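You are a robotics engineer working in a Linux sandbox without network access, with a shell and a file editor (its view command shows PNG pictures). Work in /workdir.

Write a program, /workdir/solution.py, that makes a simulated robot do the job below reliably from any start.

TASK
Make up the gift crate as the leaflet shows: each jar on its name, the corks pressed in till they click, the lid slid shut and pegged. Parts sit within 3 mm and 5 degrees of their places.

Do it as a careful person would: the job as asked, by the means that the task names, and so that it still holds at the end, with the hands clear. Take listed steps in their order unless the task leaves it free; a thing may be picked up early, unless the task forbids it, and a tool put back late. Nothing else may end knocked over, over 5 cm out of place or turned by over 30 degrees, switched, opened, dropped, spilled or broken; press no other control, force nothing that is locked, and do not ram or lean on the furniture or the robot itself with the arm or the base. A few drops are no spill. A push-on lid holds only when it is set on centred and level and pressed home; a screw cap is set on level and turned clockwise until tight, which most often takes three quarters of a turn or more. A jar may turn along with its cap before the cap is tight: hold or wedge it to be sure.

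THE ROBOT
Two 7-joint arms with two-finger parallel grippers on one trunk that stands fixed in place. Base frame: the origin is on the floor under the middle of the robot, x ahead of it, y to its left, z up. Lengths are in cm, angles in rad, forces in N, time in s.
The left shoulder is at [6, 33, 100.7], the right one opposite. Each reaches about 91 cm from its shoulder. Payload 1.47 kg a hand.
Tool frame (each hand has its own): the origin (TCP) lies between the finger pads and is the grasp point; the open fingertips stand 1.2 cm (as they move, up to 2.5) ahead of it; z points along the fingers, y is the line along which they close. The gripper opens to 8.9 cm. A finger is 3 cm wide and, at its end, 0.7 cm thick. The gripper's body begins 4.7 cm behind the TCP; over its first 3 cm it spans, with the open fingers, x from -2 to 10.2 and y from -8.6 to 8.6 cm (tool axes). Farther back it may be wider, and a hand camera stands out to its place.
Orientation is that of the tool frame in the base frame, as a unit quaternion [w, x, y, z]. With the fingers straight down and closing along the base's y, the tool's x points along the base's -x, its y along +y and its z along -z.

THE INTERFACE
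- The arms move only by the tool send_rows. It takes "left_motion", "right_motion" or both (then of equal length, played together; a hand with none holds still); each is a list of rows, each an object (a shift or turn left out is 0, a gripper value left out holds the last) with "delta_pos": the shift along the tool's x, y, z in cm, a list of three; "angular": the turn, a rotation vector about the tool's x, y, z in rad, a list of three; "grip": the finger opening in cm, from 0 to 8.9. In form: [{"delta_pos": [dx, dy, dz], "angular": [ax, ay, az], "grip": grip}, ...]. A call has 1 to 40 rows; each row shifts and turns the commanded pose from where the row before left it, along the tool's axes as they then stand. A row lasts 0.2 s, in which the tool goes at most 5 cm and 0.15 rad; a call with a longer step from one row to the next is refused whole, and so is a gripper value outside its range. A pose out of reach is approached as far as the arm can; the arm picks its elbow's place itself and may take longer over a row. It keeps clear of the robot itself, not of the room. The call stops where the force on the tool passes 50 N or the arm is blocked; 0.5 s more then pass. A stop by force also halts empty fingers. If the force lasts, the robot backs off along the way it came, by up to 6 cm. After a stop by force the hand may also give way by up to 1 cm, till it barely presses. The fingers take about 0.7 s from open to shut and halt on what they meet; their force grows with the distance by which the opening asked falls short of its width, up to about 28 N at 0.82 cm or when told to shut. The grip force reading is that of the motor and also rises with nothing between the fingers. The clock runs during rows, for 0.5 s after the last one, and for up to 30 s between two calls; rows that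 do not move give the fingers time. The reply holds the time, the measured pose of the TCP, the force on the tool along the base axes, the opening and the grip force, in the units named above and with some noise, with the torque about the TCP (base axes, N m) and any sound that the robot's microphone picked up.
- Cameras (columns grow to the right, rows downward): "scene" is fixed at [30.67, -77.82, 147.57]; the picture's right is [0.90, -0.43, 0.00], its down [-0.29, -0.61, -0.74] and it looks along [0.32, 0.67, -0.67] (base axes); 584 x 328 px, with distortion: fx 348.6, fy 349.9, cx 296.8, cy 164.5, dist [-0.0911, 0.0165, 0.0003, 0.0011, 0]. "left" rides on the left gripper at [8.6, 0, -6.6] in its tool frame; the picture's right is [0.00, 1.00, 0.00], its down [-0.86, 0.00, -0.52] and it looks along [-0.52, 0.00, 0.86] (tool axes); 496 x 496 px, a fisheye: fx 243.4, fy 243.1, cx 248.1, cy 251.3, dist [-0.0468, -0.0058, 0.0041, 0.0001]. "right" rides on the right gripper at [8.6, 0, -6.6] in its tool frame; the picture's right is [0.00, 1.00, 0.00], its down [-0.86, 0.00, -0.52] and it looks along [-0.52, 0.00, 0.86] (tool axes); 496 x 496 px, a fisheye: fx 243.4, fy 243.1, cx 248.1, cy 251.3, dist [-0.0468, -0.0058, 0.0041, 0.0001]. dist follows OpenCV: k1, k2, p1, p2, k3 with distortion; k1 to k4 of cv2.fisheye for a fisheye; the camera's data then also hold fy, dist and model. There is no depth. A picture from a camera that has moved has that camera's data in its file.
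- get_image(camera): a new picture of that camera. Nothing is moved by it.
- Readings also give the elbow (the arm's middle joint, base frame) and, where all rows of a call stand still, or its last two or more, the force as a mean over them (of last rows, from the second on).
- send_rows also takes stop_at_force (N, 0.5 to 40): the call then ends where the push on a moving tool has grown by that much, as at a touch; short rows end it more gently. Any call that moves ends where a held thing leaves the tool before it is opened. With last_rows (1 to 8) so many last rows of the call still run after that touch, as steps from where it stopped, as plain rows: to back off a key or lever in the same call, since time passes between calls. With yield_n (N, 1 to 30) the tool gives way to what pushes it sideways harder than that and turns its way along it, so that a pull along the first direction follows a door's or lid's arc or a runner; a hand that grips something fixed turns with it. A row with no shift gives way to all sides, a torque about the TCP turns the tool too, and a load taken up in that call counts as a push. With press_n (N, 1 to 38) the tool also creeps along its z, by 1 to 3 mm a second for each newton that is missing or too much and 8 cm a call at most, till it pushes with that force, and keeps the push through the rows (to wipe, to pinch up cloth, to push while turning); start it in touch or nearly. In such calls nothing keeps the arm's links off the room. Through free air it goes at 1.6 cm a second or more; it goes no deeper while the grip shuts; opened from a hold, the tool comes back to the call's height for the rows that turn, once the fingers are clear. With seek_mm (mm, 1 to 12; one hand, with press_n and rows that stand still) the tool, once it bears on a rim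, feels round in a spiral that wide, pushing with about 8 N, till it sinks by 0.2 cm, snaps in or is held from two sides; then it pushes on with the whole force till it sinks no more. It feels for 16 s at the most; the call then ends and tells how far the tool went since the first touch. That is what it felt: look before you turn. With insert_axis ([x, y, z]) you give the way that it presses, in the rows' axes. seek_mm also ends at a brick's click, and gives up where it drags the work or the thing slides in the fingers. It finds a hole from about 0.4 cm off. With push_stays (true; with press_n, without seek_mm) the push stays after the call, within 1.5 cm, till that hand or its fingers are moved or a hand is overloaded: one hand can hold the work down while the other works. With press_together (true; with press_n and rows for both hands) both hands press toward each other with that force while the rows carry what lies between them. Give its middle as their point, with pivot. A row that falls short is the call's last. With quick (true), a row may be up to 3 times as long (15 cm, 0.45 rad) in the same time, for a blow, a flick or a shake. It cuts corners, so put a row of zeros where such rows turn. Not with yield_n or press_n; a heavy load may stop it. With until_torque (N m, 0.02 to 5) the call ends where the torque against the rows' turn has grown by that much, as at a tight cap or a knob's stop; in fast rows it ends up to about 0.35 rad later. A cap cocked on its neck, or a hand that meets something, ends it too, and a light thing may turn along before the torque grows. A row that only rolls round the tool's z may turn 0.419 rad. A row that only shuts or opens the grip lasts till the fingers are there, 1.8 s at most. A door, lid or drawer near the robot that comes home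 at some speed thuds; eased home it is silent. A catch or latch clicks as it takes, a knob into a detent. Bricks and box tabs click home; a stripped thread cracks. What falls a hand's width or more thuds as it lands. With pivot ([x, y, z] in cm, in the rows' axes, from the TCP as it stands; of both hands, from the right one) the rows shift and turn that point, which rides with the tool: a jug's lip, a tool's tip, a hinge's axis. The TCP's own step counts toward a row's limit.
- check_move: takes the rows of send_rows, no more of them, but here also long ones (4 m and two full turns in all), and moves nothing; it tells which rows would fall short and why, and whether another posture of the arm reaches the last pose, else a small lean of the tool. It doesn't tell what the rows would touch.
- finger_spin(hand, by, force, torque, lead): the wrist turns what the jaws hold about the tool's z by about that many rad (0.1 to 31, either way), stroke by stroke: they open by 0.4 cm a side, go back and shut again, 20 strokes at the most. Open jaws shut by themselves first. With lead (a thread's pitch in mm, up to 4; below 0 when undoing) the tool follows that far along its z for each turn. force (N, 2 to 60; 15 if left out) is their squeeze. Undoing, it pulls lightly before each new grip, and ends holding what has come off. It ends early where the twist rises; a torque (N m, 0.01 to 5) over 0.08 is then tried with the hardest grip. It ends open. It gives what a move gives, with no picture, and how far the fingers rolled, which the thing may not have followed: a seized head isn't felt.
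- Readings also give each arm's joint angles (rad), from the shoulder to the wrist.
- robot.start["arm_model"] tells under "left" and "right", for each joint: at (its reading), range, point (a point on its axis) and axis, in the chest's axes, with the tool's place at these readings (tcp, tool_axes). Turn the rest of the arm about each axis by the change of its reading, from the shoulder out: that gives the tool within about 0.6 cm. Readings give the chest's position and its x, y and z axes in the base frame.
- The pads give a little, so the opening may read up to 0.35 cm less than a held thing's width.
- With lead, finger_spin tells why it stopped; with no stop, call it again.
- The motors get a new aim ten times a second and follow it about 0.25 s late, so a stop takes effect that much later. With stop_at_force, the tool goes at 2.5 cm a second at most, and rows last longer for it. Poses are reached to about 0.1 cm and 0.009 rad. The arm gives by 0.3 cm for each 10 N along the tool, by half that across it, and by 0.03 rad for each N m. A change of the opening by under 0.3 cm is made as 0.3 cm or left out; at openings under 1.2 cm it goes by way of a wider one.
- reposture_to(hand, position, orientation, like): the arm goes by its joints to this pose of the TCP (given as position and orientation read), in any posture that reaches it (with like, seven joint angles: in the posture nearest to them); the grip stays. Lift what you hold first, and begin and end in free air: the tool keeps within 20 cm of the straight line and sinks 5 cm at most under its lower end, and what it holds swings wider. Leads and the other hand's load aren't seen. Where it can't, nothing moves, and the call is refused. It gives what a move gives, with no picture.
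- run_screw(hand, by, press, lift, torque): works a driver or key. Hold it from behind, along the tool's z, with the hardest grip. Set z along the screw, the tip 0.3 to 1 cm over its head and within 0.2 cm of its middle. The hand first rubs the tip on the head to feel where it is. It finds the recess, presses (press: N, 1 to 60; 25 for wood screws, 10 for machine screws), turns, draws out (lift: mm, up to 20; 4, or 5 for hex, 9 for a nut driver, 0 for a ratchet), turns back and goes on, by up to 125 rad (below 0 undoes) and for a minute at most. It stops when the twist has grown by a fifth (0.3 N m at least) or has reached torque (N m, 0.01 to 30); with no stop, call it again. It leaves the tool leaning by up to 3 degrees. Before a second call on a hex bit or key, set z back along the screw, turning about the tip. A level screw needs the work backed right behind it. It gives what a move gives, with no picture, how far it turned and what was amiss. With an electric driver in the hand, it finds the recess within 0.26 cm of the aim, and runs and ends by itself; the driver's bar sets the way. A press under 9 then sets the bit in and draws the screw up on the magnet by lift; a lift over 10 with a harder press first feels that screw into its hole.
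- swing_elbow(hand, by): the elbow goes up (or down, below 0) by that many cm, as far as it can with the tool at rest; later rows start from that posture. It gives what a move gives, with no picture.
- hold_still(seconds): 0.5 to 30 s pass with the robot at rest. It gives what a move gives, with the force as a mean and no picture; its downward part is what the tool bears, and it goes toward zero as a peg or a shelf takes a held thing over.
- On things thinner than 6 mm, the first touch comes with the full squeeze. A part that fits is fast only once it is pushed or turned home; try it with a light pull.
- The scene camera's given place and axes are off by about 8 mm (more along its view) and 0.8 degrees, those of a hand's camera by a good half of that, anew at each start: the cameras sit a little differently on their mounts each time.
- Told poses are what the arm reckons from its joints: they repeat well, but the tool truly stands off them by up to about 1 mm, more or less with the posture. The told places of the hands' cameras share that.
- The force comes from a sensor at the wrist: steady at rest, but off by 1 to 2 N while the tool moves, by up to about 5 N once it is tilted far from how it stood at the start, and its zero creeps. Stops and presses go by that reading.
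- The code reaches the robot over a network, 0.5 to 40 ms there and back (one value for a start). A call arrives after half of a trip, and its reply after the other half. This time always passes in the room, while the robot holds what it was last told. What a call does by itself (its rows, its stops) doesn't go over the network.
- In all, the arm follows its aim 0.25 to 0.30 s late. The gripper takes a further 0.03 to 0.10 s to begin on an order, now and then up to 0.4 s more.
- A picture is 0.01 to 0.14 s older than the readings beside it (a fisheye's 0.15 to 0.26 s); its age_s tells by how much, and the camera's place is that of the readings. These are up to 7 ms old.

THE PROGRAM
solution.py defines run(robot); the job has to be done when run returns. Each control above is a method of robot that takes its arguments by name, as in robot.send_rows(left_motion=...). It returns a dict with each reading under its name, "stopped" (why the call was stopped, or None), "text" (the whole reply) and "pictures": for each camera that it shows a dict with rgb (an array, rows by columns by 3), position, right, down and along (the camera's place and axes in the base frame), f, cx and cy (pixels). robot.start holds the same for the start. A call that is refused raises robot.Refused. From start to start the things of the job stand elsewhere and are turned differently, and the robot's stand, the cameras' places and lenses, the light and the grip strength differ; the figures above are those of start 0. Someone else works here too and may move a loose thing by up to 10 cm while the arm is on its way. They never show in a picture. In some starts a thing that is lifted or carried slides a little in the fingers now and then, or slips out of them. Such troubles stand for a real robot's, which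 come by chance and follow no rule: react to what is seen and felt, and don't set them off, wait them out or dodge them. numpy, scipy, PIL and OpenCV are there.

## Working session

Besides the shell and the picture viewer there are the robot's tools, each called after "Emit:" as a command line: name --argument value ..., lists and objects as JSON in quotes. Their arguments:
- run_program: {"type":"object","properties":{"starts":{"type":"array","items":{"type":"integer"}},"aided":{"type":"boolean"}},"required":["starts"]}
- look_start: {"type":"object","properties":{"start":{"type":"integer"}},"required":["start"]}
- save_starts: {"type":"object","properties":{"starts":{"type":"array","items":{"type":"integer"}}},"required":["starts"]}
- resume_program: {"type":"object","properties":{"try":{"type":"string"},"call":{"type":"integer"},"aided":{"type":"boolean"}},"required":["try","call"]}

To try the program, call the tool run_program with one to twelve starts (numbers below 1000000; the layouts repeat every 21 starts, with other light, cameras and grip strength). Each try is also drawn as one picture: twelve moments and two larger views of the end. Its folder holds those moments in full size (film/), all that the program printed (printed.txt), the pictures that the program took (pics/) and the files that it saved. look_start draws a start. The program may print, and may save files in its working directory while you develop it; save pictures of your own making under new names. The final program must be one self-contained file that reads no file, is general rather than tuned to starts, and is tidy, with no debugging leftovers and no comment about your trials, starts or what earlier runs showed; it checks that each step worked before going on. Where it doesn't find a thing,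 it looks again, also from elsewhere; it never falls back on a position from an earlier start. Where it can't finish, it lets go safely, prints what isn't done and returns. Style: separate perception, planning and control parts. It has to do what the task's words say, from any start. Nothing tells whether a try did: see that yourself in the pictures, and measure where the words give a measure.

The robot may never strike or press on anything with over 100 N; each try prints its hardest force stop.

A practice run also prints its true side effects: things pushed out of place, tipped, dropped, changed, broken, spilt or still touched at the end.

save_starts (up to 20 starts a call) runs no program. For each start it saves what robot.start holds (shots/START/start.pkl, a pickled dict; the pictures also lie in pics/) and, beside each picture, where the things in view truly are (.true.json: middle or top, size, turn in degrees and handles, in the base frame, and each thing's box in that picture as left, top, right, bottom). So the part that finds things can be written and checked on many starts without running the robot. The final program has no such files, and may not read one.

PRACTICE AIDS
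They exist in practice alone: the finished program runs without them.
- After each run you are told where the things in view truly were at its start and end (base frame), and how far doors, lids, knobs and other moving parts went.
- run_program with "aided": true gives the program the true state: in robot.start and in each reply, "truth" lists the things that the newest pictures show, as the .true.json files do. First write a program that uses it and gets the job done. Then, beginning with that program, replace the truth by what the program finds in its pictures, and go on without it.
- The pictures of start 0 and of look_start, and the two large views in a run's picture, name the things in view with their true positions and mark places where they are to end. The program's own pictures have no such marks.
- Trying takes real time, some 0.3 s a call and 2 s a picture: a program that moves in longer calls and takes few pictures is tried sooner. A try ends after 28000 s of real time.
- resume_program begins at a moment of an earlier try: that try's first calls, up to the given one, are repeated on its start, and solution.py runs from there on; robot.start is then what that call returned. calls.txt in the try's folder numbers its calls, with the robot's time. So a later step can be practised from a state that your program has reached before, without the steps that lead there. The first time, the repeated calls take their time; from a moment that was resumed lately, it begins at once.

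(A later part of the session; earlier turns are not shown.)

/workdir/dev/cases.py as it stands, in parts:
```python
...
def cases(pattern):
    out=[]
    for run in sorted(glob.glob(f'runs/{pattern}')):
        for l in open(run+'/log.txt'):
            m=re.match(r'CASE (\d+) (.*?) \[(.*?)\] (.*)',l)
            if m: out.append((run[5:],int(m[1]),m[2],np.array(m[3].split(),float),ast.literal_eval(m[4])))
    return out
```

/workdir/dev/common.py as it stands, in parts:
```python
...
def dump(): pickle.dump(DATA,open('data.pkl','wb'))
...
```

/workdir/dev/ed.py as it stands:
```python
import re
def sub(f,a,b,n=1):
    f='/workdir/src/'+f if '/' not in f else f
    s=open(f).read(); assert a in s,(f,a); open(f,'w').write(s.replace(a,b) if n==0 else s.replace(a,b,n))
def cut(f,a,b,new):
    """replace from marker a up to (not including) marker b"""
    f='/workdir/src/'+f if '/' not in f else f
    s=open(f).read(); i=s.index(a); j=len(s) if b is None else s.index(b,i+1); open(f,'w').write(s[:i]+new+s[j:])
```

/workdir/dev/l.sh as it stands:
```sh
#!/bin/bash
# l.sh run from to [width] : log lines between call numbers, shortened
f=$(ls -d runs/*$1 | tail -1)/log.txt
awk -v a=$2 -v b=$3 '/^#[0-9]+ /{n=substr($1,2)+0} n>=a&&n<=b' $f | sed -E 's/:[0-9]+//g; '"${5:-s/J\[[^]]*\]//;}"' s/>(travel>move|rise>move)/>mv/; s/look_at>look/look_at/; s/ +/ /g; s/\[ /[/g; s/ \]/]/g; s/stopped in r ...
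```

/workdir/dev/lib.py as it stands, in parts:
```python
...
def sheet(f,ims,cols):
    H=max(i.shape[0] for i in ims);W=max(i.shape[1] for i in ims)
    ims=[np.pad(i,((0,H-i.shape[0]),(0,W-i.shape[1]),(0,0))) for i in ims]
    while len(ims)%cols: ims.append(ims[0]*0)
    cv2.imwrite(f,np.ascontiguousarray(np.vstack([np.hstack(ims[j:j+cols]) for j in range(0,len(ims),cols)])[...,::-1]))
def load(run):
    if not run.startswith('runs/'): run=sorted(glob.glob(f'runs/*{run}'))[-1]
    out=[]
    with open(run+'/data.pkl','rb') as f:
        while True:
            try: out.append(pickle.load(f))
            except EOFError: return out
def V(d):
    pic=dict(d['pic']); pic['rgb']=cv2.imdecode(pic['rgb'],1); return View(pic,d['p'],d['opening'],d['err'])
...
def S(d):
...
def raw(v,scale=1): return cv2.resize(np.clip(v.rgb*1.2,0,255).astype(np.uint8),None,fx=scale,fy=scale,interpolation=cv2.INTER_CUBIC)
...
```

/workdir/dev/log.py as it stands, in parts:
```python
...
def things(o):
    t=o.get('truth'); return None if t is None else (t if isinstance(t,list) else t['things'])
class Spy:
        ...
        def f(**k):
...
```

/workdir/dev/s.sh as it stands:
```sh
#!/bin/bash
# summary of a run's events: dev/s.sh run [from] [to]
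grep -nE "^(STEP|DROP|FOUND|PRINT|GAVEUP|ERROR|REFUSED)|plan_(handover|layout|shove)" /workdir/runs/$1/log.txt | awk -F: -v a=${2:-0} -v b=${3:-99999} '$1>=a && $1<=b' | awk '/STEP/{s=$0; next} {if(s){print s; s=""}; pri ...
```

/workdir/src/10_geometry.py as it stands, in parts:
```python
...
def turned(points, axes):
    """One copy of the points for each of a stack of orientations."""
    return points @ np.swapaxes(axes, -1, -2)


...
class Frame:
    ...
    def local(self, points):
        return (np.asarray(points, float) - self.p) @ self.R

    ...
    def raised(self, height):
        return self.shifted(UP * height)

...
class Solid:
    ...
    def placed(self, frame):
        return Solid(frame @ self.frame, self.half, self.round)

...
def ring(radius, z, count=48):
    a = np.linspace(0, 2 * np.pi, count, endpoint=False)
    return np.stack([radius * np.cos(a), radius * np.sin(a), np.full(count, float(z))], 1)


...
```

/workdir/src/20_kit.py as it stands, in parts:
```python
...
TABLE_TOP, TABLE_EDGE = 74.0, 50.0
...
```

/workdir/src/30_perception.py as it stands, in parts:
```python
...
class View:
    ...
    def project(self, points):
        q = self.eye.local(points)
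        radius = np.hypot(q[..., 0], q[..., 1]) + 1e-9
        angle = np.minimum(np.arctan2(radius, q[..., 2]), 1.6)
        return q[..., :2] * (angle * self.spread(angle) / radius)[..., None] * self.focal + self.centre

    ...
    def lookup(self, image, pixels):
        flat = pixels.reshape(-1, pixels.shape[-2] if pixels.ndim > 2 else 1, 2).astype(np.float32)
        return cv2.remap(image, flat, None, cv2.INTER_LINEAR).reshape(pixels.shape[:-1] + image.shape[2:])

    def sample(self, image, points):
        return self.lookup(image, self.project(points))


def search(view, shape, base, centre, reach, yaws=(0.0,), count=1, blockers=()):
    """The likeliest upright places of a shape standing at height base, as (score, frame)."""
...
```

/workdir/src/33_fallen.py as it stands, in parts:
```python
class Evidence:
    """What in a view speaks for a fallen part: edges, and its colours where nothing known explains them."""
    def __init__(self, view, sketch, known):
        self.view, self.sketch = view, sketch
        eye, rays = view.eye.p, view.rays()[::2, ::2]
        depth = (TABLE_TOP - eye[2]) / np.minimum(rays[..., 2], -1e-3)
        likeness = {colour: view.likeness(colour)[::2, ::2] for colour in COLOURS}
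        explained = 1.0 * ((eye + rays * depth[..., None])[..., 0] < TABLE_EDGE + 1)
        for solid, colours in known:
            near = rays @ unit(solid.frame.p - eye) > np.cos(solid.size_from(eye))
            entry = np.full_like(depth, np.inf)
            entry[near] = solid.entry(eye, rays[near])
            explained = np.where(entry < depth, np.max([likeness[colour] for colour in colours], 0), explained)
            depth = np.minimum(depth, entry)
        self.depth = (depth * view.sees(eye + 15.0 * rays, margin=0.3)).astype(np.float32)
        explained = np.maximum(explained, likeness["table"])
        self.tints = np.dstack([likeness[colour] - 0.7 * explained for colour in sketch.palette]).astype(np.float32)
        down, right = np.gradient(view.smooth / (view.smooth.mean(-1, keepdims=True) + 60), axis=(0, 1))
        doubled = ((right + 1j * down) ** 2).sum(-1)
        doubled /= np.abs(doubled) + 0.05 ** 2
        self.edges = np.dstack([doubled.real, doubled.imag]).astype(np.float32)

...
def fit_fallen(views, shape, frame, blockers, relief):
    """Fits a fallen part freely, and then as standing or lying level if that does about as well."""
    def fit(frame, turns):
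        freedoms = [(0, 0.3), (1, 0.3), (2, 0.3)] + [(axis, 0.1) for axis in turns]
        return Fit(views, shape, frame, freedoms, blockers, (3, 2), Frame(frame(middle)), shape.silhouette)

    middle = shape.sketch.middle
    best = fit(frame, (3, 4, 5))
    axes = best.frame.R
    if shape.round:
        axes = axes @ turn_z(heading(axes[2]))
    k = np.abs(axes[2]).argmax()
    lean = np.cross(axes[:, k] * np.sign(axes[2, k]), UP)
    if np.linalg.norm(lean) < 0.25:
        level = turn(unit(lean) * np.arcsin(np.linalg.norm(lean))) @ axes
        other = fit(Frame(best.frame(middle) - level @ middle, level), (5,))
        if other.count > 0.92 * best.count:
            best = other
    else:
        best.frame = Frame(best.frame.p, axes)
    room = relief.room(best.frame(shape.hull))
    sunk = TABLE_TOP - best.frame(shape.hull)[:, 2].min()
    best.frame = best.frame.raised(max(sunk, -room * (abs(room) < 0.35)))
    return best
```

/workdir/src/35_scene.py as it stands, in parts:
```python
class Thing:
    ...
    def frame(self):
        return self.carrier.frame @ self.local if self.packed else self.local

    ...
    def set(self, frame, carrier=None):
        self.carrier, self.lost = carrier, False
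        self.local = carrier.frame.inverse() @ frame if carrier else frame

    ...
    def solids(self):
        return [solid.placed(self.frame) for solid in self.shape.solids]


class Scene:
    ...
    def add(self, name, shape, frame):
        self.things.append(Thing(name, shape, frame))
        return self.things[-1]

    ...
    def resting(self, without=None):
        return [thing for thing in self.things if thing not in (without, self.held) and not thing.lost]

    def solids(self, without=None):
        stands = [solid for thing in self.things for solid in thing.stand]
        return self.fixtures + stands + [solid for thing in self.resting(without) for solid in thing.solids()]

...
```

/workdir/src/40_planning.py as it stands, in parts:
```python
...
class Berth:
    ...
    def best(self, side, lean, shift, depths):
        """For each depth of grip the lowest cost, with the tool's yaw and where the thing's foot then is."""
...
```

```bash
cd /workdir && grep -nE "stopped|passed" runs/022_start49/log.txt | grep -v "changed by" | cut -c1-330; dev/l.sh 022_start52 96 165 190 | grep -vE "PIC|look_at|park"
```

```text
1168:#769 1650s l retrieve:2007>set_down:1965>check_hold:1860>look:1740>travel:1701>reposture:1723 p[59.08  1.41 81.7 ] a[-98.  51.   5.] F[-1.   0.2  0.5] w8.91 g0.1 J[ 0.7  0.7 -0.5  1.8  1.4  1.1 -2.4] stopped (left hand): the force on the tool passed its limit at 73 N (the readings are from after the stop); the commanded pos
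1249:#829 1790s r hand_over:1978>close_on:2434>close_on:1676>grip:1715 p[61.87 -2.3  89.31] a[16. 10. 43.] F[ 1.1 -0.8  0.4] w1.59 g28.0 J[ 0.2  0.5  0.2  1.7  0.9  0.9 -0.5] stopped in row 2 (left hand): the held thing left the tool; the commanded pose is now the measured one 
 seek_fallen score 0.60 [51.57 -7.78 74.5] tilt 95 5.1s
 fit wood13 [53.27 -8.14 74.62] y-99.2 t99.6 moved [-0.07 -0.08 -0.03] n465 sh0.92 dbt0.05 
 fit wood13 [53.3 -8.08 74.41] y-99.2 t90.0 moved [0 0.07 0.09] n378 sh0.80 dbt0.04 
FOUND long divider pic 32 [51.52 -7.86 74.51] crate [5.8 -18.46 0.51] tilt 100 true 101 err [0.02 -0.06 0.01]
 plan_taking None of 180 0.0s
 plan_pinches 2162 right c1.0 w3.6/5.0 [-0.01 2.25 1.8] z[0 -1 0] y[0 0 -1] 2.7s
 plan_handover left c1.2 w3.6/5.0 [-2.11 2.24 1.8] z[0 -1 0] y[0 0 1] -> right c0.2 w0.3/2.0 [3.2 0 4.25] z[0 0 -1] y[0 -1 0] at [60.96 1.27 84.79] 2.1s
#101 215s l look>mv p[50.84 -5.64 80.65] a[-99 0 10] F[-0.3 0.3 0.4] w4.96 g0.3 
 fit wood13 [53.28 -8.01 74.81] y-98.7 t99.6 moved [0.01 0.13 0] n126 sh0.98 dbt0.03 
#103 217s l retrieve>take>move p[51.1 -5.58 79.08] a[-99 0 10] F[-0.3 0.2 0.3] w4.96 g0.1 
#104 219s l retrieve>take>creep p[51.47 -5.62 76.99] a[-99 0 10] F[-0.3 0.4 0.4] w4.96 g0.2 
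#105 221s l close_on>close_on>grip p[51.5 -5.62 77.12] a[-99 0 10] F[-0.1 0.6 3.2] w0.0 g22.2 
#106 222s l close_on>close_on>grip p[51.51 -5.6 76.99] a[-99 0 10] F[0.5 -0.1 2.1] w4.99 g0.0 
PRINT Trouble with the long divider: the fingers did not close on the long divider.
STEP 5 the long divider after call 106
 fit wood13 [53.11 -8.01 74.81] y-97.8 t99.6 moved [-0.16 0 0] n50 sh0.39 dbt0.06 
 fit wood16 [70.32 -3.42 74] y-94.3 t0.0 moved [-0.04 0.04 0] n471 sh0.96 dbt0.01 gift crate err [-0.01 -0.12]
 seek_fallen score 0.51 [50.58 -7.71 74.46] tilt 95 5.3s
 fit wood13 [52.28 -7.91 74.6] y-98.6 t99.6 moved [-0.07 0.07 -0.02] n480 sh0.93 dbt0.04 
 fit wood13 [52.35 -7.9 74.26] y-98.6 t90.0 moved [0.04 0.01 -0.05] n414 sh0.88 dbt0.04 
FOUND long divider pic 39 [50.53 -7.64 74.48] crate [5.69 -19.42 0.48] tilt 100 true 99 err [0.03 0.06 0.08]
 plan_taking None of 184 0.0s
 plan_pinches 1463 right c1.0 w3.6/5.0 [-0.01 2.28 1.79] z[0 -1 0] y[0 0 -1] 2.8s
 plan_handover left c1.2 w3.6/5.0 [-2.11 2.28 1.79] z[0 -1 0] y[0 0 1] -> right c0.2 w0.3/2.0 [3.2 0 4.25] z[0 0 -1] y[0 -1 0] at [60.96 1.27 84.78] 2.5s
#123 276s l look>mv p[49.84 -5.44 80.53] a[-99 0 9] F[-0.1 0.5 0.7] w4.99 g0.0 
 fit wood13 [52.25 -7.83 74.78] y-98.1 t99.6 moved [-0.03 0.07 0] n123 sh0.96 dbt0.03 
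#125 278s l retrieve>take>move p[50.04 -5.43 79.05] a[-98 0 10] F[-0.2 0.6 0.6] w4.99 g0.1 
#126 280s l retrieve>take>creep p[50.45 -5.47 76.84] a[-98 0 10] F[-0.3 0.6 0.8] w4.99 g0.1 
#127 282s l close_on>close_on>grip p[50.45 -5.47 76.86] a[-98 0 10] F[-0.3 0.6 0.8] w3.55 g28.0 
#128 284s l take>mv p[50.45 -5.48 78.87] a[-98 0 10] F[-0.3 0.5 0.5] w3.55 g27.6 
#129 287s l retrieve>mv p[54.74 -1.89 87.32] a[-49 -1 -18] F[-0.1 0.3 0.8] w0.0 g23.0 stopped in row 15 (left hand): the held thing left the tool; the commanded pose is now the measured one 
PRINT Trouble with the long divider: the long divider slipped out of the fingers.
STEP 5 the long divider after call 129
 fit wood16 [70.35 -3.44 74] y-94.3 t0.0 moved [0.03 -0.02 0] n466 sh0.95 dbt0.01 gift crate err [0.02 -0.14]
 seek_fallen score 0.40 [51.01 -1.43 74.63] tilt 91 5.5s
 fit wood13 [52.08 0 74.31] y-37.9 t90.5 moved [-0.03 0.01 -0.34] n455 sh0.90 dbt0.03 
 fit wood13 [52.33 -0.16 74.62] y-38.0 t90.0 moved [0.24 -0.16 0.33] n305 sh0.60 dbt0.07 
 seek_fallen score 0.47 [51.04 -1.53 74.66] tilt 91 5.3s
 fit wood13 [51.99 0.04 74.43] y142.1 t91.5 moved [-0.15 0.15 -0.26] n480 sh0.93 dbt0.04 
 fit wood13 [52.35 -0.24 74.7] y142.3 t90.0 moved [0.35 -0.28 0.32] n315 sh0.62 dbt0.06 
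FOUND long divider pic 49 [50.89 -1.38 75.36] crate [-0.59 -19.56 1.36] tilt 92 true 93 err [0.09 0.02 0.96]
 plan_taking None of 180 0.0s
 plan_pinches 5583 left c0.1 w3.6/5.0 [-0.15 -1.62 1.8] z[0.09 1 -0] y[0 0 1] 1.3s
 plan_handover left c0.1 w3.6/5.0 [-0.15 -1.62 1.8] z[0.09 1 -0] y[0 0 1] -> right c0.5 w0.3/2.0 [-6.4 0 4.25] z[0 0 -1] y[0 1 0] at [61.1 1.27 85.68] 2.6s
#150 350s l look>mv p[50.84 -1.52 84.73] a[-38 0 1] F[-0.2 0.7 0.5] w0.0 g22.5 
#151 352s l look>mv p[50.81 -1.56 81.8] a[-38 0 2] F[-0.3 0.7 0.5] w5.04 g0.1 
 fit wood13 [52.01 -0.17 75.41] y142.6 t91.5 moved [0.02 -0.21 0] n40 sh0.31 dbt0.06 
PRINT Trouble with the long divider: the long divider or a neighbour has moved.
STEP 5 the long divider after call 152
 fit wood13 [52.45 -0.26 75.41] y142.0 t91.5 moved [0.46 -0.3 0] n116 sh0.90 dbt0.04 
 plan_taking None of 180 0.0s
 plan_pinches 5370 left c0.1 w3.6/5.0 [-0.15 -1.62 1.8] z[0.09 1 -0] y[0 0 1] 1.3s
 plan_handover left c0.1 w3.6/5.0 [-0.15 -1.62 1.8] z[0.09 1 -0] y[0 0 1] -> right c0.5 w0.3/2.0 [-6.4 0 4.25] z[0 0 -1] y[0 1 0] at [61.1 1.27 85.68] 2.4s
#157 371s l look>mv p[51.26 -1.85 81.74] a[-38 0 2] F[0 0.4 0.4] w5.04 g0.1 
 fit wood13 [52.41 -0.45 75.41] y142.6 t91.5 moved [-0.04 -0.19 0] n41 sh0.32 dbt0.05 
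PRINT Trouble with the long divider: the long divider or a neighbour has moved.
STEP 5 the long divider after call 158
 fit wood13 [52.47 -0.22 75.41] y142.0 t91.5 moved [0.03 0.04 0] n114 sh0.88 dbt0.04 
 plan_taking None of 180 0.0s
 plan_pinches 5353 left c0.1 w3.6/5.0 [-0.15 -1.62 1.8] z[0.09 1 -0] y[0 0 1] 1.2s
 plan_handover left c0.1 w3.6/5.0 [-0.15 -1.62 1.8] z[0.09 1 -0] y[0 0 1] -> right c0.5 w0.3/2.0 [-6.4 0 4.25] z[0 0 -1] y[0 1 0] at [61.1 1.27 85.68] 2.4s
#163 390s l look>mv p[51.3 -1.77 81.72] a[-38 0 1] F[-0.2 0.6 0.4] w5.04 g0.1 
 fit wood13 [52.38 -0.22 75.41] y142.8 t91.5 moved [-0.1 0 0] n37 sh0.29 dbt0.05 
PRINT Trouble with the long divider: the long divider or a neighbour has moved.
STEP 5 the long divider after call 164
GAVEUP the long divider fit_divider
STEP 5 the long divider after call 165
PRINT Not done: the long divider, short divider 1, short divider 2, short divider 3, bringing the crate within reach, the pesto jar, the olive jar, the pepper jar, the honey jar, the salt ja
PRINT cpu 66 pics 58 calls 165
```

```bash
cd /workdir
cat dev/cases.py; grep -n "^class \|^def \|    def " src/30_perception.py; sed -n '/^class Matches/,/^def fit_floating/p' src/30_perception.py
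```

```text
import re,ast
def cases(pattern):
    out=[]
    for run in sorted(glob.glob(f'runs/{pattern}')):
        for l in open(run+'/log.txt'):
            m=re.match(r'CASE (\d+) (.*?) \[(.*?)\] (.*)',l)
            if m: out.append((run[5:],int(m[1]),m[2],np.array(m[3].split(),float),ast.literal_eval(m[4])))
    return out
8:def tone_of(rgb):
14:class View:
17:    def __init__(self, picture, tcp, opening, mount_error):
29:    def remount(self, mount_error):
34:    def balanced(rgb):
41:    def spread(self, angle):
45:    def project(self, points):
51:    def rays(self):
59:    def sees(self, points, blockers=(), margin=0.1):
69:    def between(self, solids, points):
77:    def likeness(self, colour):
83:    def lookup(self, image, pixels):
87:    def sample(self, image, points):
91:def search(view, shape, base, centre, reach, yaws=(0.0,), count=1, blockers=()):
135:def plan_samples(plan):
145:class Matches:
148:    def __init__(self, view, shape, frame, reach, blockers=(), contours=None):
169:    def misses(self, frame):
173:    def agreeing(self, frame):
177:def find_edges(view, pixels, normals, colours, reach):
205:def snap(view, contours, frame, about, spans, blockers=()):
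231:class Fit:
237:    def __init__(self, views, shape, frame, freedoms, blockers=(), reaches=(9, 5, 3, 2), about=None, contours=None):
242:        def posed(x):
247:        def residuals(x):
265:def sliding(shape):
270:def fit_standing(view, shape, frame, reach, blockers=()):
282:def fit_held(view, shape, frame, tool, blockers):
289:def fit_floating(view, frame):
296:def calibrate(views, frames, table=None):
305:    def residuals(x):
321:def find_leaflet(view):
339:def jar_colour(view, frame, shape):
351:def is_gone(view, shape, frame, blockers):
class Matches:
    """Contour points of a shape in one view, each with the edge found across it."""

    def __init__(self, view, shape, frame, reach, blockers=(), contours=None):
        self.view = view
        eye = frame.local(view.eye.p)
        hiders = list(blockers) + [solid.placed(frame).grown(-0.24 if shape.round else -0.14) for solid in shape.solids]
        parts = [(np.zeros((0, 3)), np.zeros((0, 2)), np.zeros((0, 2)), np.zeros(0))]
        for contour in contours or shape.contours:
            points, ways = contour.trace(eye, min(0.45, shape.radius / 8))
            world = frame(points)
            seen = view.sees(world + 0.05 * unit(view.eye.p - world), hiders)
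            if seen.sum() < (0.8 * len(points) if contour.spot else 1):
                continue
            pixels = view.project(world[seen])
            along = unit(view.project(frame(points[seen] + 0.02 * ways[seen])) - pixels)
            normals = along[:, ::-1] * (1, -1)
            offsets, strength = find_edges(view, pixels, normals, contour.colours, reach)
            if contour.spot and reach < 4:
                offsets -= np.median(offsets)
            parts.append((points[seen], pixels + normals * offsets[:, None], normals, strength))
        self.points, self.targets, self.normals, strength = (np.concatenate(column) for column in zip(*parts))
        self.weights = np.clip(strength / 6.0, 0.0, 1.0)

    def misses(self, frame):
        """Distance in pixels of each contour point from its edge."""
        return ((self.view.project(frame(self.points)) - self.targets) * self.normals).sum(1)

    def agreeing(self, frame):
        return (np.abs(self.misses(frame)) < 1.3) & (self.weights > 0.4)


def find_edges(view, pixels, normals, colours, reach):
    """Where along each normal the picture changes most from the inner to the outer colour, and how sharply.

    Without colours any sharp change counts, as shadows and glare turn the contrast either way.
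    With the same colour on both sides it is a thin dark line that is sought.
    """
    steps = np.arange(-reach - 3, reach + 3.1, 0.5)
    across = pixels[:, None] + normals[:, None] * steps[:, None]
    profile = sum(view.lookup(view.rgb, across + normals[:, None, ::-1] * (k, -k)) for k in (-1.2, 0, 1.2)) / 3
    slope = -2 * ndimage.gaussian_filter1d(profile, 1.8, axis=1, order=1)
    if colours is None:
        drop = np.linalg.norm(slope, axis=-1) * 70 / (profile.mean((1, 2))[:, None] + 40) - 2.0
    elif colours[0] == colours[1]:
        drop = 8 * ndimage.gaussian_filter1d(profile.mean(-1), 2.0, axis=1, order=2)
    else:
        inside, outside = (np.array(COLOURS[name][0], float) for name in colours)
        change = unit(inside - outside)
        if colours[1] == "table":
            change = unit(change - 0.75 * (change @ unit(outside)) * unit(outside))
        drop = slope @ change
    favoured = np.minimum(drop, 0.3 * drop + 8) * np.exp(-0.5 * (steps / (1.2 * reach)) ** 2)
    k, rows = favoured[:, 6:-6].argmax(1) + 6, np.arange(len(pixels))
    k += np.argmax([drop[rows, k + j] for j in range(-2, 3)], 0) - 2
    a, b, c = (drop[rows, k + j] for j in (-1, 0, 1))
    peak = (b >= a) & (b >= c)
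    return steps[k] + 0.25 * np.where(peak, (a - c) / np.minimum(a - 2 * b + c, -1e-6), 0), b * peak


def snap(view, contours, frame, about, spans, blockers=()):
    """Tries a grid of shifts and turns, and gives the pose that lays the contours on the sharpest edges.

    A span is (axis, reach, step): axes 0-2 shift and 3-5 turn, along and about `about`.
    """
    traces = [contour.trace(frame.local(view.eye.p), 0.3) for contour in contours]
    points, ways = (np.vstack(column) for column in zip(*traces))
    seen = view.sees(frame(points), blockers)
    if seen.sum() < 8:
        return frame
    points, ways = frame(points[seen]), ways[seen] @ frame.R.T
    normals = unit(view.project(points + 0.02 * ways) - view.project(points))[:, ::-1] * (1, -1)
    axes, reaches, _ = (list(column) for column in zip(*spans))
    grid = np.array(list(product(*(np.arange(-reach, 1.01 * reach, step) for _, reach, step in spans))))
    steps = np.zeros((len(grid), 6))
    steps[:, axes] = grid
    scores = []
    for part in np.array_split(steps, 1 + len(steps) // 4000):
        pixels = view.project(about(turned(about.local(points), turn(part[:, 3:])) + part[:, None, :3]))
        inner, outer = (view.lookup(view.smooth, pixels + side * normals) for side in (-1.0, 1.0))
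        sharpness = np.linalg.norm(inner - outer, axis=-1) / ((inner + outer).mean(-1) + 80)
        scores.append(np.minimum(sharpness, 0.1 + 0.1 * sharpness).mean(1))
    best = (np.concatenate(scores) * (1 - 0.1 * ((grid / reaches) ** 2).sum(1))).argmax()
    return about.nudged(steps[best]) @ about.inverse() @ frame


class Fit:
    """A shape's pose fitted to the edges in views, moving only along the given freedoms.

    A freedom is (axis, spread): axes 0-2 shift and 3-5 turn it, about and along `about`.
    """

    def __init__(self, views, shape, frame, freedoms, blockers=(), reaches=(9, 5, 3, 2), about=None, contours=None):
        about = about or Frame(frame.p)
        axes, spreads = (np.array(column) for column in zip(*freedoms))
        rest = about.inverse() @ frame

        def posed(x):
            step = np.zeros(6)
            step[axes] = x
            return about.nudged(step) @ rest

        def residuals(x):
            pose = posed(x)
            return np.concatenate([m.misses(pose) * m.weights for m in matches] + [x / spreads])

        x = np.zeros(len(axes))
        for reach in reaches:
            matches = [Matches(view, shape, posed(x), reach, blockers, contours) for view in views]
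            result = least_squares(residuals, x, loss="cauchy", f_scale=max(0.6, reach / 4), x_scale=spreads / 10,
                                   max_nfev=15)
            x = result.x
        self.frame = posed(x)
        agreeing = np.concatenate([m.agreeing(self.frame) for m in matches])
        self.count = int(agreeing.sum())
        self.share = self.count / max(len(agreeing), 1)
        rows = result.jac[np.r_[agreeing, np.ones(len(axes), bool)]]
        self.doubt = np.sqrt(np.diag(np.linalg.pinv(rows.T @ rows)))


def sliding(shape):
    """The freedoms of a shape that stands on something level."""
    return [(0, 2.0), (1, 2.0)] + ([] if shape.round else [(5, 0.3)])


def fit_standing(view, shape, frame, reach, blockers=()):
    """Fits a thing that rests on something level, within about `reach` of the frame."""
    if frame.tilt > 0.01 and shape is not LID:
        return Fit([view], shape, frame, [(0, 0.3), (1, 0.3), (5, 0.03)], blockers, (4, 2),
                   Frame(frame(shape.sketch.middle)), shape.silhouette)
    if shape.round:
        frame = snap(view, shape.contours, frame, Frame(frame.p), [(0, reach, 0.07), (1, reach, 0.07)], blockers)
    elif shape is LID:
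        frame = snap(view, shape.contours, frame, frame, [(0, 1.5, 0.07)], blockers)
    return Fit([view], shape, frame, sliding(shape), blockers, (2, 2) if shape.round else (9, 5, 3, 2))


def fit_held(view, shape, frame, tool, blockers):
    """Fits a thing between the fingers, where it can only slide along the pads and swivel on them."""
    spans = [(0, 0.96, 0.12), (2, 1.32, 0.12), (4, 0.21, min(0.03, 0.15 / shape.radius))]
    frame = snap(view, shape.silhouette, frame, tool, spans, blockers)
    return Fit([view], shape, frame, [(0, 0.5), (2, 0.5), (4, 0.1)], blockers, (3, 2), tool, shape.silhouette)


def fit_floating(view, frame):
```

```bash
cd /workdir && export OMP_NUM_THREADS=1 && cat > dev/mkcases.py <<'E'
# mkcases.py pattern : stores the first search after each drop in cases/NAME.pkl (4 views, state, truth)
exec(open('/workdir/dev/lib.py').read()); exec(open('dev/cases.py').read()); import os
os.makedirs('cases',exist_ok=True)
def keep(name,D4,st,k,T,c): pickle.dump(dict(views=[{q:d[q] for q in('pic','p','opening','err')} for d in D4],state=st,k=k,T=T,c=c),open(f'cases/{name}.pkl','wb'))
F=lambda f:(f.p,f.R); SO=lambda L:[(F(s.frame),s.half,s.round) for s in L]
if sys.argv[1]=='020':
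    for j,(run,n,name,p,T) in enumerate(cases('020_*')):
        D=load(run); sc=S(D[n]); k=[i for i,t in enumerate(sc.things) if t.lost][-1]; first=S(D[min(22,n-1)])
        st=dict(D[n]['state']); st['things']=[(a,b,c,d,SO([s.placed(u.frame) for s in u.shape.stand]) if len(first.things)==len(sc.things) else []) for (a,b,c,d,e),u in zip(st['things'],first.things if len(first.things)==len(sc.things) else sc.things)]
        if len(first.things)!=len(sc.things): st['things'][0]=st['things'][0][:4]+(SO([s.placed(u.frame) for u in first.things if u.stand for s in u.shape.stand]),)
        keep(f'020_{j:02d}_{name.split()[0]}',D[n+1:n+5],st,k,T,np.array(T['centre']) if T else p)
else:
  for run in sorted(glob.glob('runs/'+sys.argv[1]+'*')):
    D=load(run); n=1
    while n<len(D)-3:
        if 'seek' in D[n]['where'] and 'seek' not in D[n-1]['where']:
            sc=S(D[n]); k=[i for i,t in enumerate(sc.things) if t.lost][0]; t=sc.things[k]; m=n
            while m+7<len(D) and 'seek' in D[m+4]['where'] and m<n+4 and 0: m+=4
            TT=[u for d in D[n:n+4] for u in d['truth'] or [] if t.name in u['name']]; others=[u.middle for u in sc.things if u.name==t.name and u is not t]
            TT=[u for u in TT if all(np.linalg.norm(o-u['centre'])>1 for o in others)]; T=TT[0] if TT else None
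            key=(t.name,T and tuple(T['centre']))
            if key!=globals().get('lastkey') or not T: keep(f"{run[5:8]}_{run.split('start')[1]}_{n}_{t.name.split()[0]}",D[n:n+4],D[n]['state'],k,T,t.middle)
            lastkey=key; n+=3
        n+=1
E
python3 dev/mkcases.py 020; python3 dev/mkcases.py 022; ls cases | tr '\n' ' ' | sed 's/.pkl//g'
```

```text
020_00_long 020_01_short 020_02_pesto 020_03_olive 020_04_pepper 020_05_honey 020_06_salt 020_07_juniper 020_08_lid 020_09_olive 020_10_honey 020_11_saffron 020_12_cork 020_13_cork 020_14_cork 020_15_cork 020_16_lid 020_17_long 020_18_short 020_19_short 020_20_short 020_21_pesto 020_22_pepper 020_23_saffron 020_24_cork 020_25_cork 020_26_cork 020_27_cork 020_28_lid 020_29_short 020_30_short 020_31_short 020_32_pesto 020_33_olive 020_34_pepper 020_35_chilli 020_36_juniper 020_37_saffron 020_38_cork 020_39_cork 020_40_cork 020_41_cork 020_42_lid 020_43_long 020_44_short 020_45_short 020_46_short 020_47_pesto 020_48_pepper 020_49_chilli 020_50_juniper 020_51_saffron 020_52_cork 020_53_cork 020_54_cork 020_55_cork 020_56_lid 020_57_short 020_58_short 020_59_short 020_60_olive 020_61_pepper 020_62_salt 020_63_chilli 020_64_cork 020_65_cork 020_66_cork 020_67_cork 020_68_lid 020_69_pesto 020_70_olive 020_71_pepper 020_72_honey 020_73_cork 020_74_cork 020_75_cork 020_76_cork 020_77_lid 020_78_olive 020_79_honey 020_80_cork 020_81_cork 020_82_cork 020_83_cork 022_48_103_juniper 022_48_114_juniper 022_48_131_cork 022_48_141_cork 022_48_155_cork 022_48_195_peg 022_48_24_long 022_48_40_short 022_48_434_peg 022_48_63_olive 022_48_82_honey 022_49_108_chilli 022_49_123_juniper 022_49_148_cork 022_49_174_lid 022_49_190_peg 022_49_35_short 022_49_50_short 022_49_67_olive 022_49_77_olive 022_49_97_salt 022_50_27_long 022_50_48_short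 022_51_38_short 022_51_87_short 022_52_32_long 022_52_39_long 022_52_45_long 022_53_26_long 
```

```bash
cd /workdir && export OMP_NUM_THREADS=1 && sed -n 41,89p src/30_perception.py && python3 - <<'E'
exec(open('/workdir/dev/ed.py').read())
cut('/workdir/src/30_perception.py',"    def lookup(self, image, pixels):","    def sample(",'''    def lookup(self, image, pixels):
        count = pixels.size // 2
        table = np.zeros((count // 512 + 1, 512, 2), np.float32)
        table.reshape(-1, 2)[:count] = pixels.reshape(-1, 2)
        values = cv2.remap(image, table, None, cv2.INTER_LINEAR).reshape(-1, *image.shape[2:])
        return values[:count].reshape(pixels.shape[:-1] + image.shape[2:])

''')
E
V=1 timeout 550 python3 dev/t_seek.py _short _long
```

```text
    def spread(self, angle):
        a2, k = angle * angle, self.dist
        return 1 + a2 * (k[0] + a2 * (k[1] + a2 * (k[2] + a2 * k[3])))

    def project(self, points):
        q = self.eye.local(points)
        radius = np.hypot(q[..., 0], q[..., 1]) + 1e-9
        angle = np.minimum(np.arctan2(radius, q[..., 2]), 1.6)
        return q[..., :2] * (angle * self.spread(angle) / radius)[..., None] * self.focal + self.centre

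    def rays(self):
        """The direction that each pixel looks in."""
        flat = (np.stack(np.meshgrid(*map(np.arange, self.rgb.shape[1::-1])), -1) - self.centre) / self.focal
        angle = radius = np.linalg.norm(flat, axis=-1, keepdims=True) + 1e-9
        for _ in range(4):
            angle = radius / self.spread(angle)
        return np.dstack([flat * np.sin(angle) / radius, np.cos(angle)]) @ self.eye.R.T

    def sees(self, points, blockers=(), margin=0.1):
        """Which points are inside the picture and clear of the gripper and of the blockers."""
        middle = (np.array(self.rgb.shape[1::-1]) - 1) / 2
        seen = np.linalg.norm(self.project(points) - middle, axis=-1) < middle[0] - 10
        seen &= self.eye.local(points)[..., 2] > 0
        gripper = [solid.placed(self.tool).grown(margin) for solid in gripper_solids(self.opening)]
        for solid in gripper + self.between(blockers, points):
            seen[seen] = solid.entry(self.eye.p, points[seen] - self.eye.p) >= 1
        return seen

    def between(self, solids, points):
        """Those of the solids that may stand between the camera and the points."""
        rays = unit(points.reshape(-1, 3) - self.eye.p)
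        ahead = unit(rays.mean(0))
        width = np.arccos(np.clip((rays @ ahead).min(), -1, 1))
        return [solid for solid in solids
                if np.arccos(np.clip(unit(solid.frame.p - self.eye.p) @ ahead, -1, 1)) < width + solid.size_from(self.eye.p)]

    def likeness(self, colour):
        """How like a colour each pixel is, from 0 to 1."""
        rgb, spread = COLOURS[colour]
        off = (self.tone - tone_of(rgb)) / np.array(spread, np.float32)
        return np.exp(-0.25 * (off ** 2).sum(-1) ** 1.5)

    def lookup(self, image, pixels):
        flat = pixels.reshape(-1, pixels.shape[-2] if pixels.ndim > 2 else 1, 2).astype(np.float32)
        return cv2.remap(image, flat, None, cv2.INTER_LINEAR).reshape(pixels.shape[:-1] + image.shape[2:])

    def sample(self, image, points):
        return self.lookup(image, self.project(points))

17 good of 28 [0.349 0.389 0.533]
020_00_long sc0.38 z81.6 tilt90 true 90 err [-0. -0. -0.] far 0 11s
020_01_short sc0.42 z76.2 tilt0 true 0 err [-0. -0.  0.] far 0 6s
020_17_long sc0.95 z74.5 tilt101 true 99 err [-0.   0.   0.1] far 0 10s
020_18_short sc0.82 z74.2 tilt90 true 21 err [-2.5 12.4 -2. ] far 0 6s
020_19_short sc0.81 z74.2 tilt90 true 21 err [-2.5 12.4 -2. ] far 0 6s
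020_20_short sc0.87 z74.4 tilt90 true 0 err [ 0.8 -2.8 -1.4] far 0 6s
020_29_short sc0.86 z74.6 tilt116 true 117 err [ 0.  -0.1 -0.3] far 0 6s
020_30_short sc0.90 z74.2 tilt104 true 0 err [  0.3 -11.6  -2. ] far 0 6s
020_31_short sc0.87 z74.1 tilt100 true 98 err [ 0.   0.1 -0.3] far 0 6s
020_43_long sc0.60 z75.8 tilt0 true 0 err [ 0.1  0.  -0.4] far 0 11s
020_44_short sc0.46 z75.8 tilt180 true 80 err [-11.3  -2.2  -2.7] far 0 6s
020_45_short sc0.61 z74.2 tilt90 true 80 err [-3.7 -7.1 -4.3] far 0 6s
020_46_short sc0.80 z75.8 tilt90 true 90 err [0.  0.2 0.1] far 0 6s
020_57_short sc0.46 z76.0 tilt0 true 0 err [ 0.  -0.1 -0.2] far 0 6s
020_58_short sc0.52 z76.1 tilt0 true 0 err [ 0.5 -4.4 -0.1] far 0 6s
020_59_short sc0.58 z75.8 tilt0 true 0 err [0. 0. 0.] far 0 6s
022_48_24_long sc0.56 z76.1 tilt0 true 0 err [ 0.  -0.  -0.1] far 0 11s
022_48_40_short sc0.52 z76.2 tilt0 true 0 err [ 0.1 -0.  -0. ] far 0 6s
022_49_35_short sc0.82 z74.2 tilt90 true 90 err [-0.2 -0.   0.1] far 13 6s
022_49_50_short sc0.47 z76.7 tilt9 true 9 err [ 0.1 -0.1 -0.1] far 1 6s
022_50_27_long sc0.53 z76.1 tilt0 true 0 err [ 0.  -0.1 -0.1] far 0 11s
022_50_48_short sc0.07 z80.8 tilt67 true 89 err [11.8 -2.7  2.8] far 3 6s
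022_51_38_short sc0.18 z77.3 tilt68 true 68 err [ 0.  -0.1 -0.2] far 8 6s
022_51_87_short sc0.12 z77.5 tilt68 true 68 err [-0.1 -0.   0.1] far 12 6s
022_52_32_long sc0.43 z74.5 tilt100 true 101 err [ 0.  -0.1  0. ] far 3 11s
022_52_39_long sc0.35 z74.5 tilt100 true 99 err [0.  0.1 0.1] far 1 11s
022_52_45_long sc0.40 z74.3 tilt91 true 93 err [ 0.2 -0.  -0.1] far 5 11s
022_53_26_long sc0.56 z76.1 tilt0 true 0 err [-0.1 -0.  -0.1] far 0 10s
```

View /workdir/v/a.png

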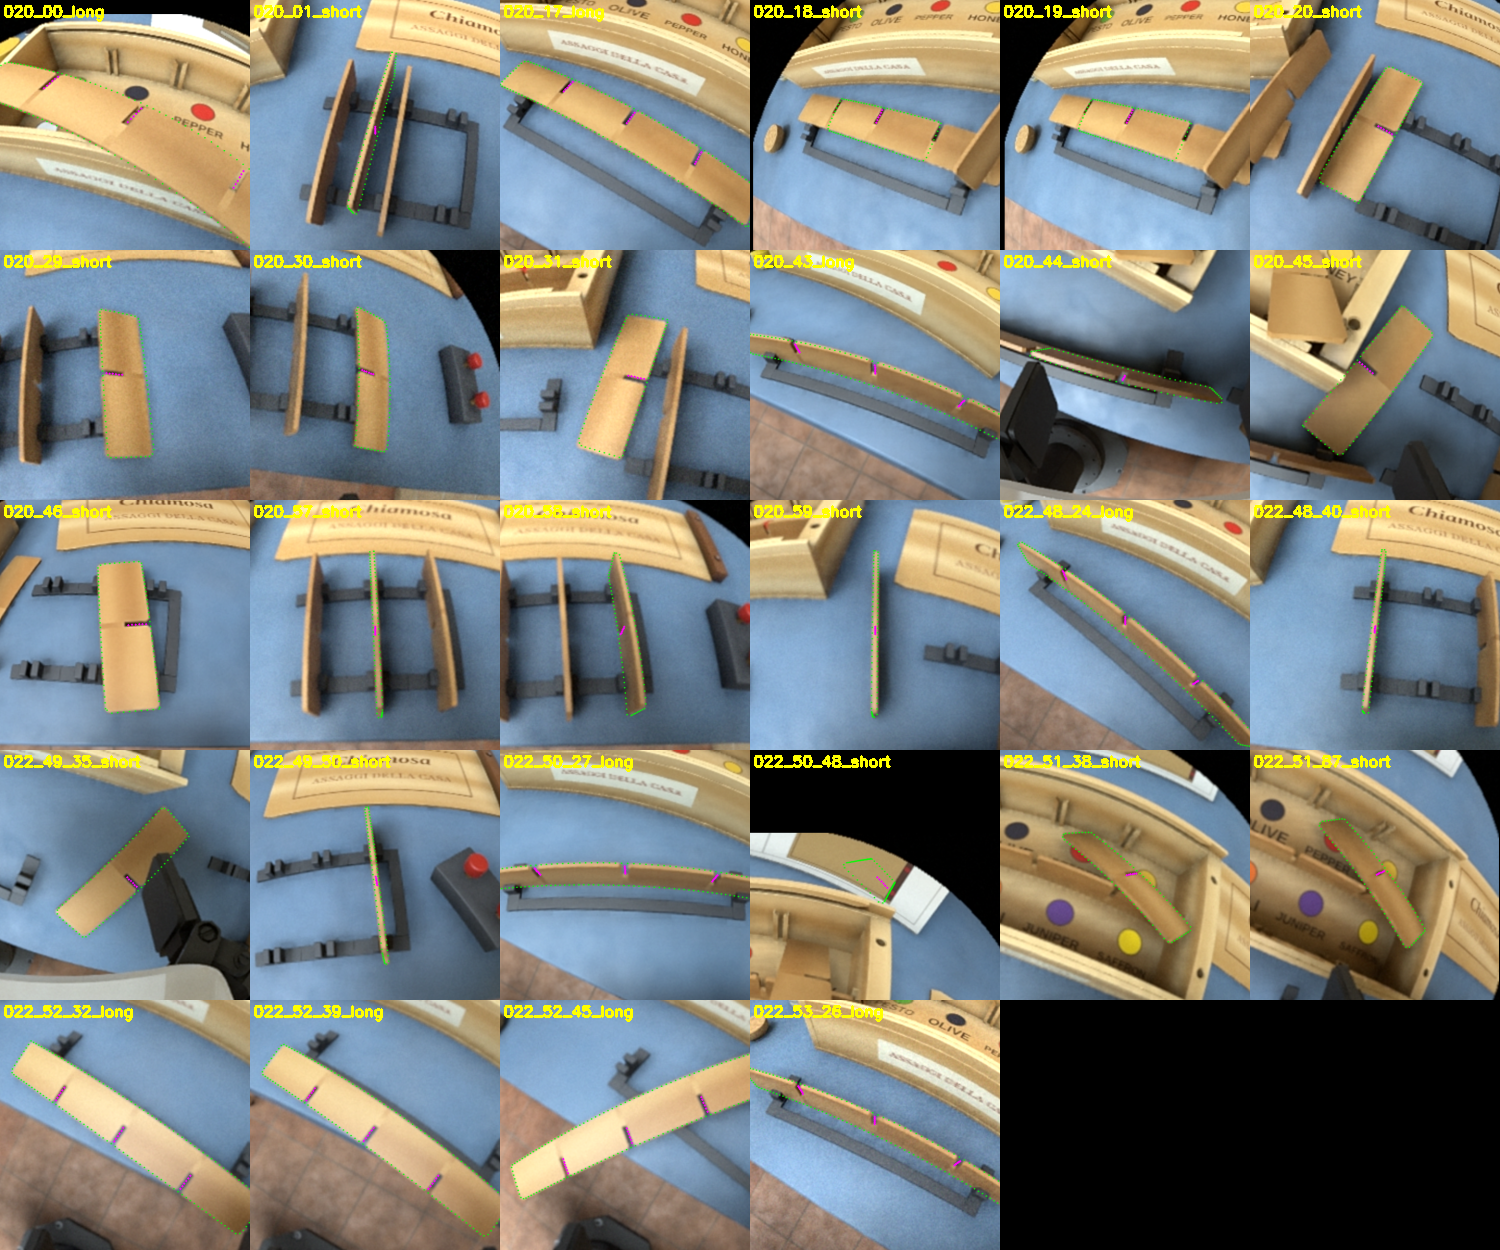

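```bash
cd /workdir && export OMP_NUM_THREADS=1 && rm -f cases/020_{18,19,20,30,44,45,58}_short.pkl cases/022_51_87* && python3 - <<'E'
exec(open('/workdir/dev/ed.py').read())
sub('src/33_fallen.py',"""    room = relief.room(best.frame(shape.hull))
    sunk = TABLE_TOP - best.frame(shape.hull)[:, 2].min()
    best.frame = best.frame.raised(max(sunk * (sunk < 0.35), -room * (abs(room) < 0.35)))""","""    hull = best.frame(shape.hull)
    hull = hull[hull[:, 0] >= min(TABLE_EDGE + 1.5, hull[:, 0].max())]
    room = relief.room(hull)
    best.frame = best.frame.raised(max(TABLE_TOP - hull[:, 2].min(), -room * (abs(room) < 0.35)))""")
E
rm -f v/a.png; python3 - <<'E'
exec(open('/workdir/dev/lib.py').read())
ims=[]
for nm in ('022_50_48_short','022_51_38_short'):
    c=pickle.load(open(f'cases/{nm}.pkl','rb')); views=[V(d) for d in c['views']]; sc=S(c); t=sc.things[c['k']]; T=c['T']
    stands=[s for o in sc.things for s in o.stand]
    known=[(s,("label","salt")) for s in sc.fixtures]+[(s,("olive",)) for s in stands]+[(s,(o.shape.colour,"label")) for o in sc.resting(t) for s in o.solids()]
    for v in views[:3:2]:
        e=Evidence(v,t.shape.sketch,known); q=v.project(np.array(T['centre'])).astype(int).clip(150,345); cr=lambda im:cv2.resize(np.ascontiguousarray(im[q[1]-150:q[1]+150,q[0]-150:q[0]+150]),(420,420))
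        mag=np.linalg.norm(e.edges,axis=-1); ims+=[cr(raw(v)),cr(np.dstack([mag*255]*3).clip(0,255).astype(np.uint8)),cr(np.dstack([cv2.resize(e.tints[...,0],(496,496))*200+80]*3).clip(0,255).astype(np.uint8))][:3 if v is views[0] else 3]
sheet('v/a.png',[cv2.resize(i,(300,300)) for i in ims],6)
E
```

```text
(no output)
```

View /workdir/v/a.png

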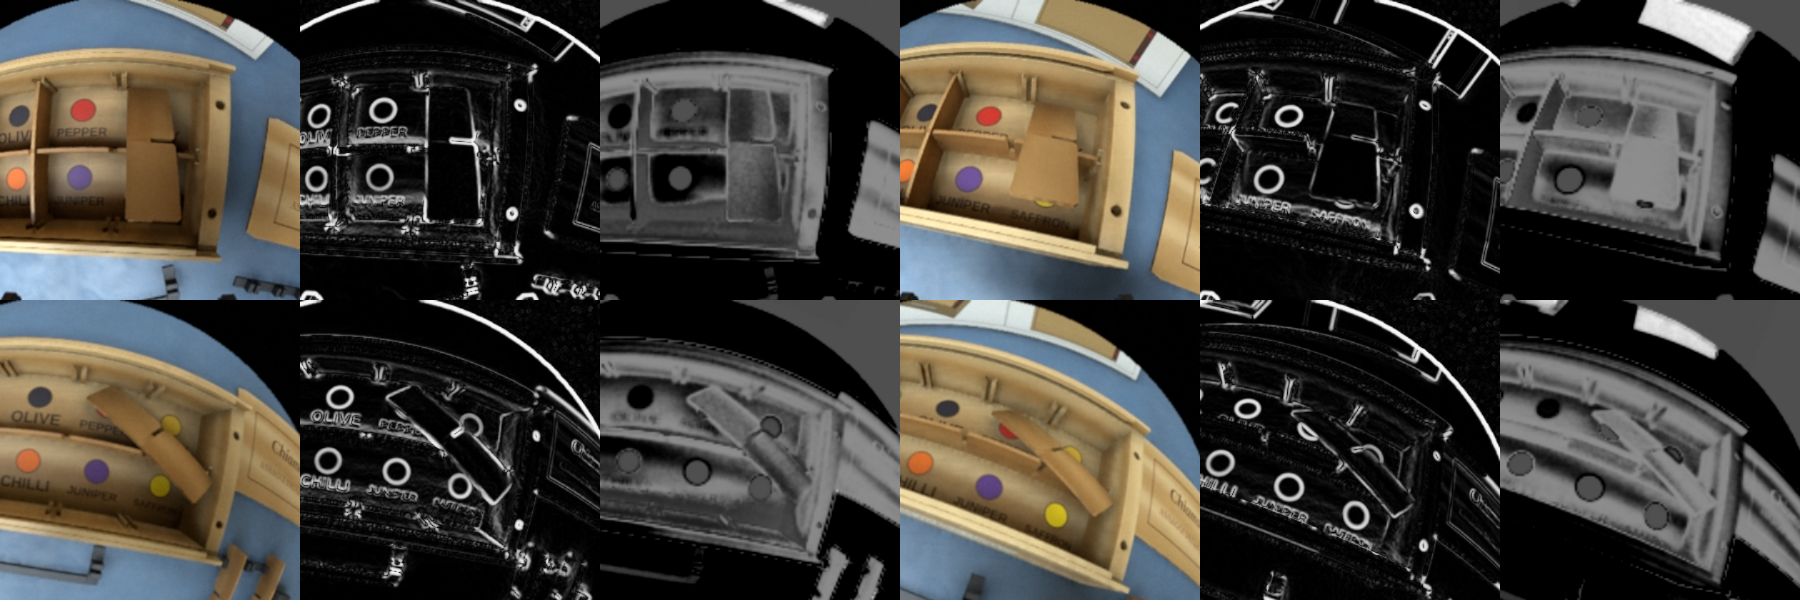

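```bash
cd /workdir && export OMP_NUM_THREADS=1 && python3 - <<'E'
exec(open('/workdir/dev/ed.py').read())
f='src/33_fallen.py'
sub(f,"np.abs(doubled) + 0.05 ** 2","np.abs(doubled) + 0.03 ** 2")
cut(f,"def unrest(","def scatter(",'''def drawn_in(hulls, by):
    """Hulls around their middles, made narrower in plan; a pose that is about right then clears the walls beside it."""
    share = 1 - np.minimum(0.6, by / (np.linalg.norm(hulls[..., :2], axis=-1, keepdims=True) + 1e-6))
    return np.concatenate([hulls[..., :2] * share, hulls[..., 2:]], -1)


def unrest(hulls, middles, hard, soft, slack):
    """How far each pose is from a state of rest: sunk into a hard relief, or not borne on all sides by a soft one."""
    aloft = np.maximum(soft.room((hulls + middles[:, None])[:, :, None]) - slack, 0)
    borne = (hulls @ ring(1.0, 0.0, 8).T - 3.0 * aloft[..., None]).max(1).min(-1)
    sunk = -hard.room(drawn_in(hulls, slack) + middles[:, None])
    return np.maximum(sunk - slack, 0) + 0.5 * np.clip(-borne - slack - 0.15, 0, 4)


''')
sub(f,"""        hulls = turned(hull, axes_of(angles)) + spots[:, None]
        return np.concatenate([-relief.room(part) for relief, part in zip(reliefs, np.array_split(hulls, len(reliefs)))])
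""","""        return -relief.room(drawn_in(turned(hull, axes_of(angles)), 0.9) + spots[:, None])
""")
sub(f,"def scatter(random, hull, round, reliefs, centre, reach, count=24000):","def scatter(random, hull, round, relief, centre, reach, count=15000):")
sub(f,"onto reliefs;","onto a relief;")
sub(f,"middles, axes = scatter(random, hull, shape.round, (hard, soft), centre, reach)","middles, axes = map(np.vstack, zip(*(scatter(random, hull, shape.round, relief, centre, reach) for relief in (hard, soft))))")
sub(f,"0.15 * np.maximum(unrest(turned(hull, axes) + middles[:, None], middles, hard, soft) - step, 0)","0.15 * unrest(turned(hull, axes), middles, hard, soft, 0.15 + step)")
E
V=1 timeout 550 python3 dev/t_seek.py 022*_short 022*_long _00_ _29_ _31_
```

```text
13 good of 14 [0.323 0.452 0.627]
020_00_long sc0.45 z81.6 tilt90 true 90 err [-0. -0. -0.] far 0 14s
020_29_short sc0.93 z75.0 tilt116 true 117 err [ 0.  -0.1  0.1] far 0 8s
020_31_short sc0.93 z74.5 tilt100 true 98 err [0.  0.1 0.1] far 0 8s
022_48_24_long sc0.65 z76.1 tilt0 true 0 err [ 0.  -0.  -0.1] far 0 14s
022_48_40_short sc0.63 z76.2 tilt0 true 0 err [ 0.1 -0.  -0. ] far 0 8s
022_49_35_short sc0.84 z74.2 tilt90 true 90 err [-0.2 -0.   0.1] far 13 8s
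022_49_50_short sc0.65 z76.7 tilt9 true 9 err [ 0.1 -0.  -0.1] far 1 8s
022_50_27_long sc0.61 z76.1 tilt0 true 0 err [ 0.  -0.1 -0.1] far 0 15s
022_50_48_short sc0.19 z78.0 tilt91 true 89 err [ 0.1  0.  -0. ] far 3 8s
022_51_38_short sc0.32 z77.3 tilt68 true 68 err [ 0.  -0.1 -0.2] far 8 8s
022_52_32_long sc0.53 z74.4 tilt100 true 101 err [ 0.  -0.1 -0.1] far 3 14s
022_52_39_long sc0.45 z74.3 tilt100 true 99 err [ 0.   0.1 -0.1] far 1 15s
022_52_45_long sc0.51 z74.4 tilt91 true 93 err [ 0.2 -0.  -0. ] far 5 14s
022_53_26_long sc0.63 z76.1 tilt0 true 0 err [-0.1 -0.  -0.1] far 0 14s
```

```bash
cd /workdir && export OMP_NUM_THREADS=1 && python3 - <<'E'
exec(open('/workdir/dev/ed.py').read())
sub('dev/t_seek.py',"    if os.environ.get('HIDE') and T: return None\n","")
sub('dev/t_seek.py',"    v=views[2]; im=draw","""    if os.environ.get('FP'):
        t.set(g); u=sc.add(t.name,t.shape,g); u.stand=[]; fs,fg=sc.search(views,u,np.array(c['c'],float)); fm=fg(t.shape.sketch.middle)
        s+=f' FP {fs:.2f} at {sc.crate.frame.local(fm).round(0)} d{np.linalg.norm(fm-m):.0f}'; bad|=fs>0.15 and np.linalg.norm(fm-m)>3
    v=views[2]; im=draw""")
E
FP=1 timeout 3000 python3 dev/t_seek.py 022_ 020_ > /tmp/seek_all.txt 2>&1; cat /tmp/seek_all.txt
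```

```text
Still running in the background as job /tmp/bash_jobs.1000/07fda2d19fc3 (pid 6847).
```

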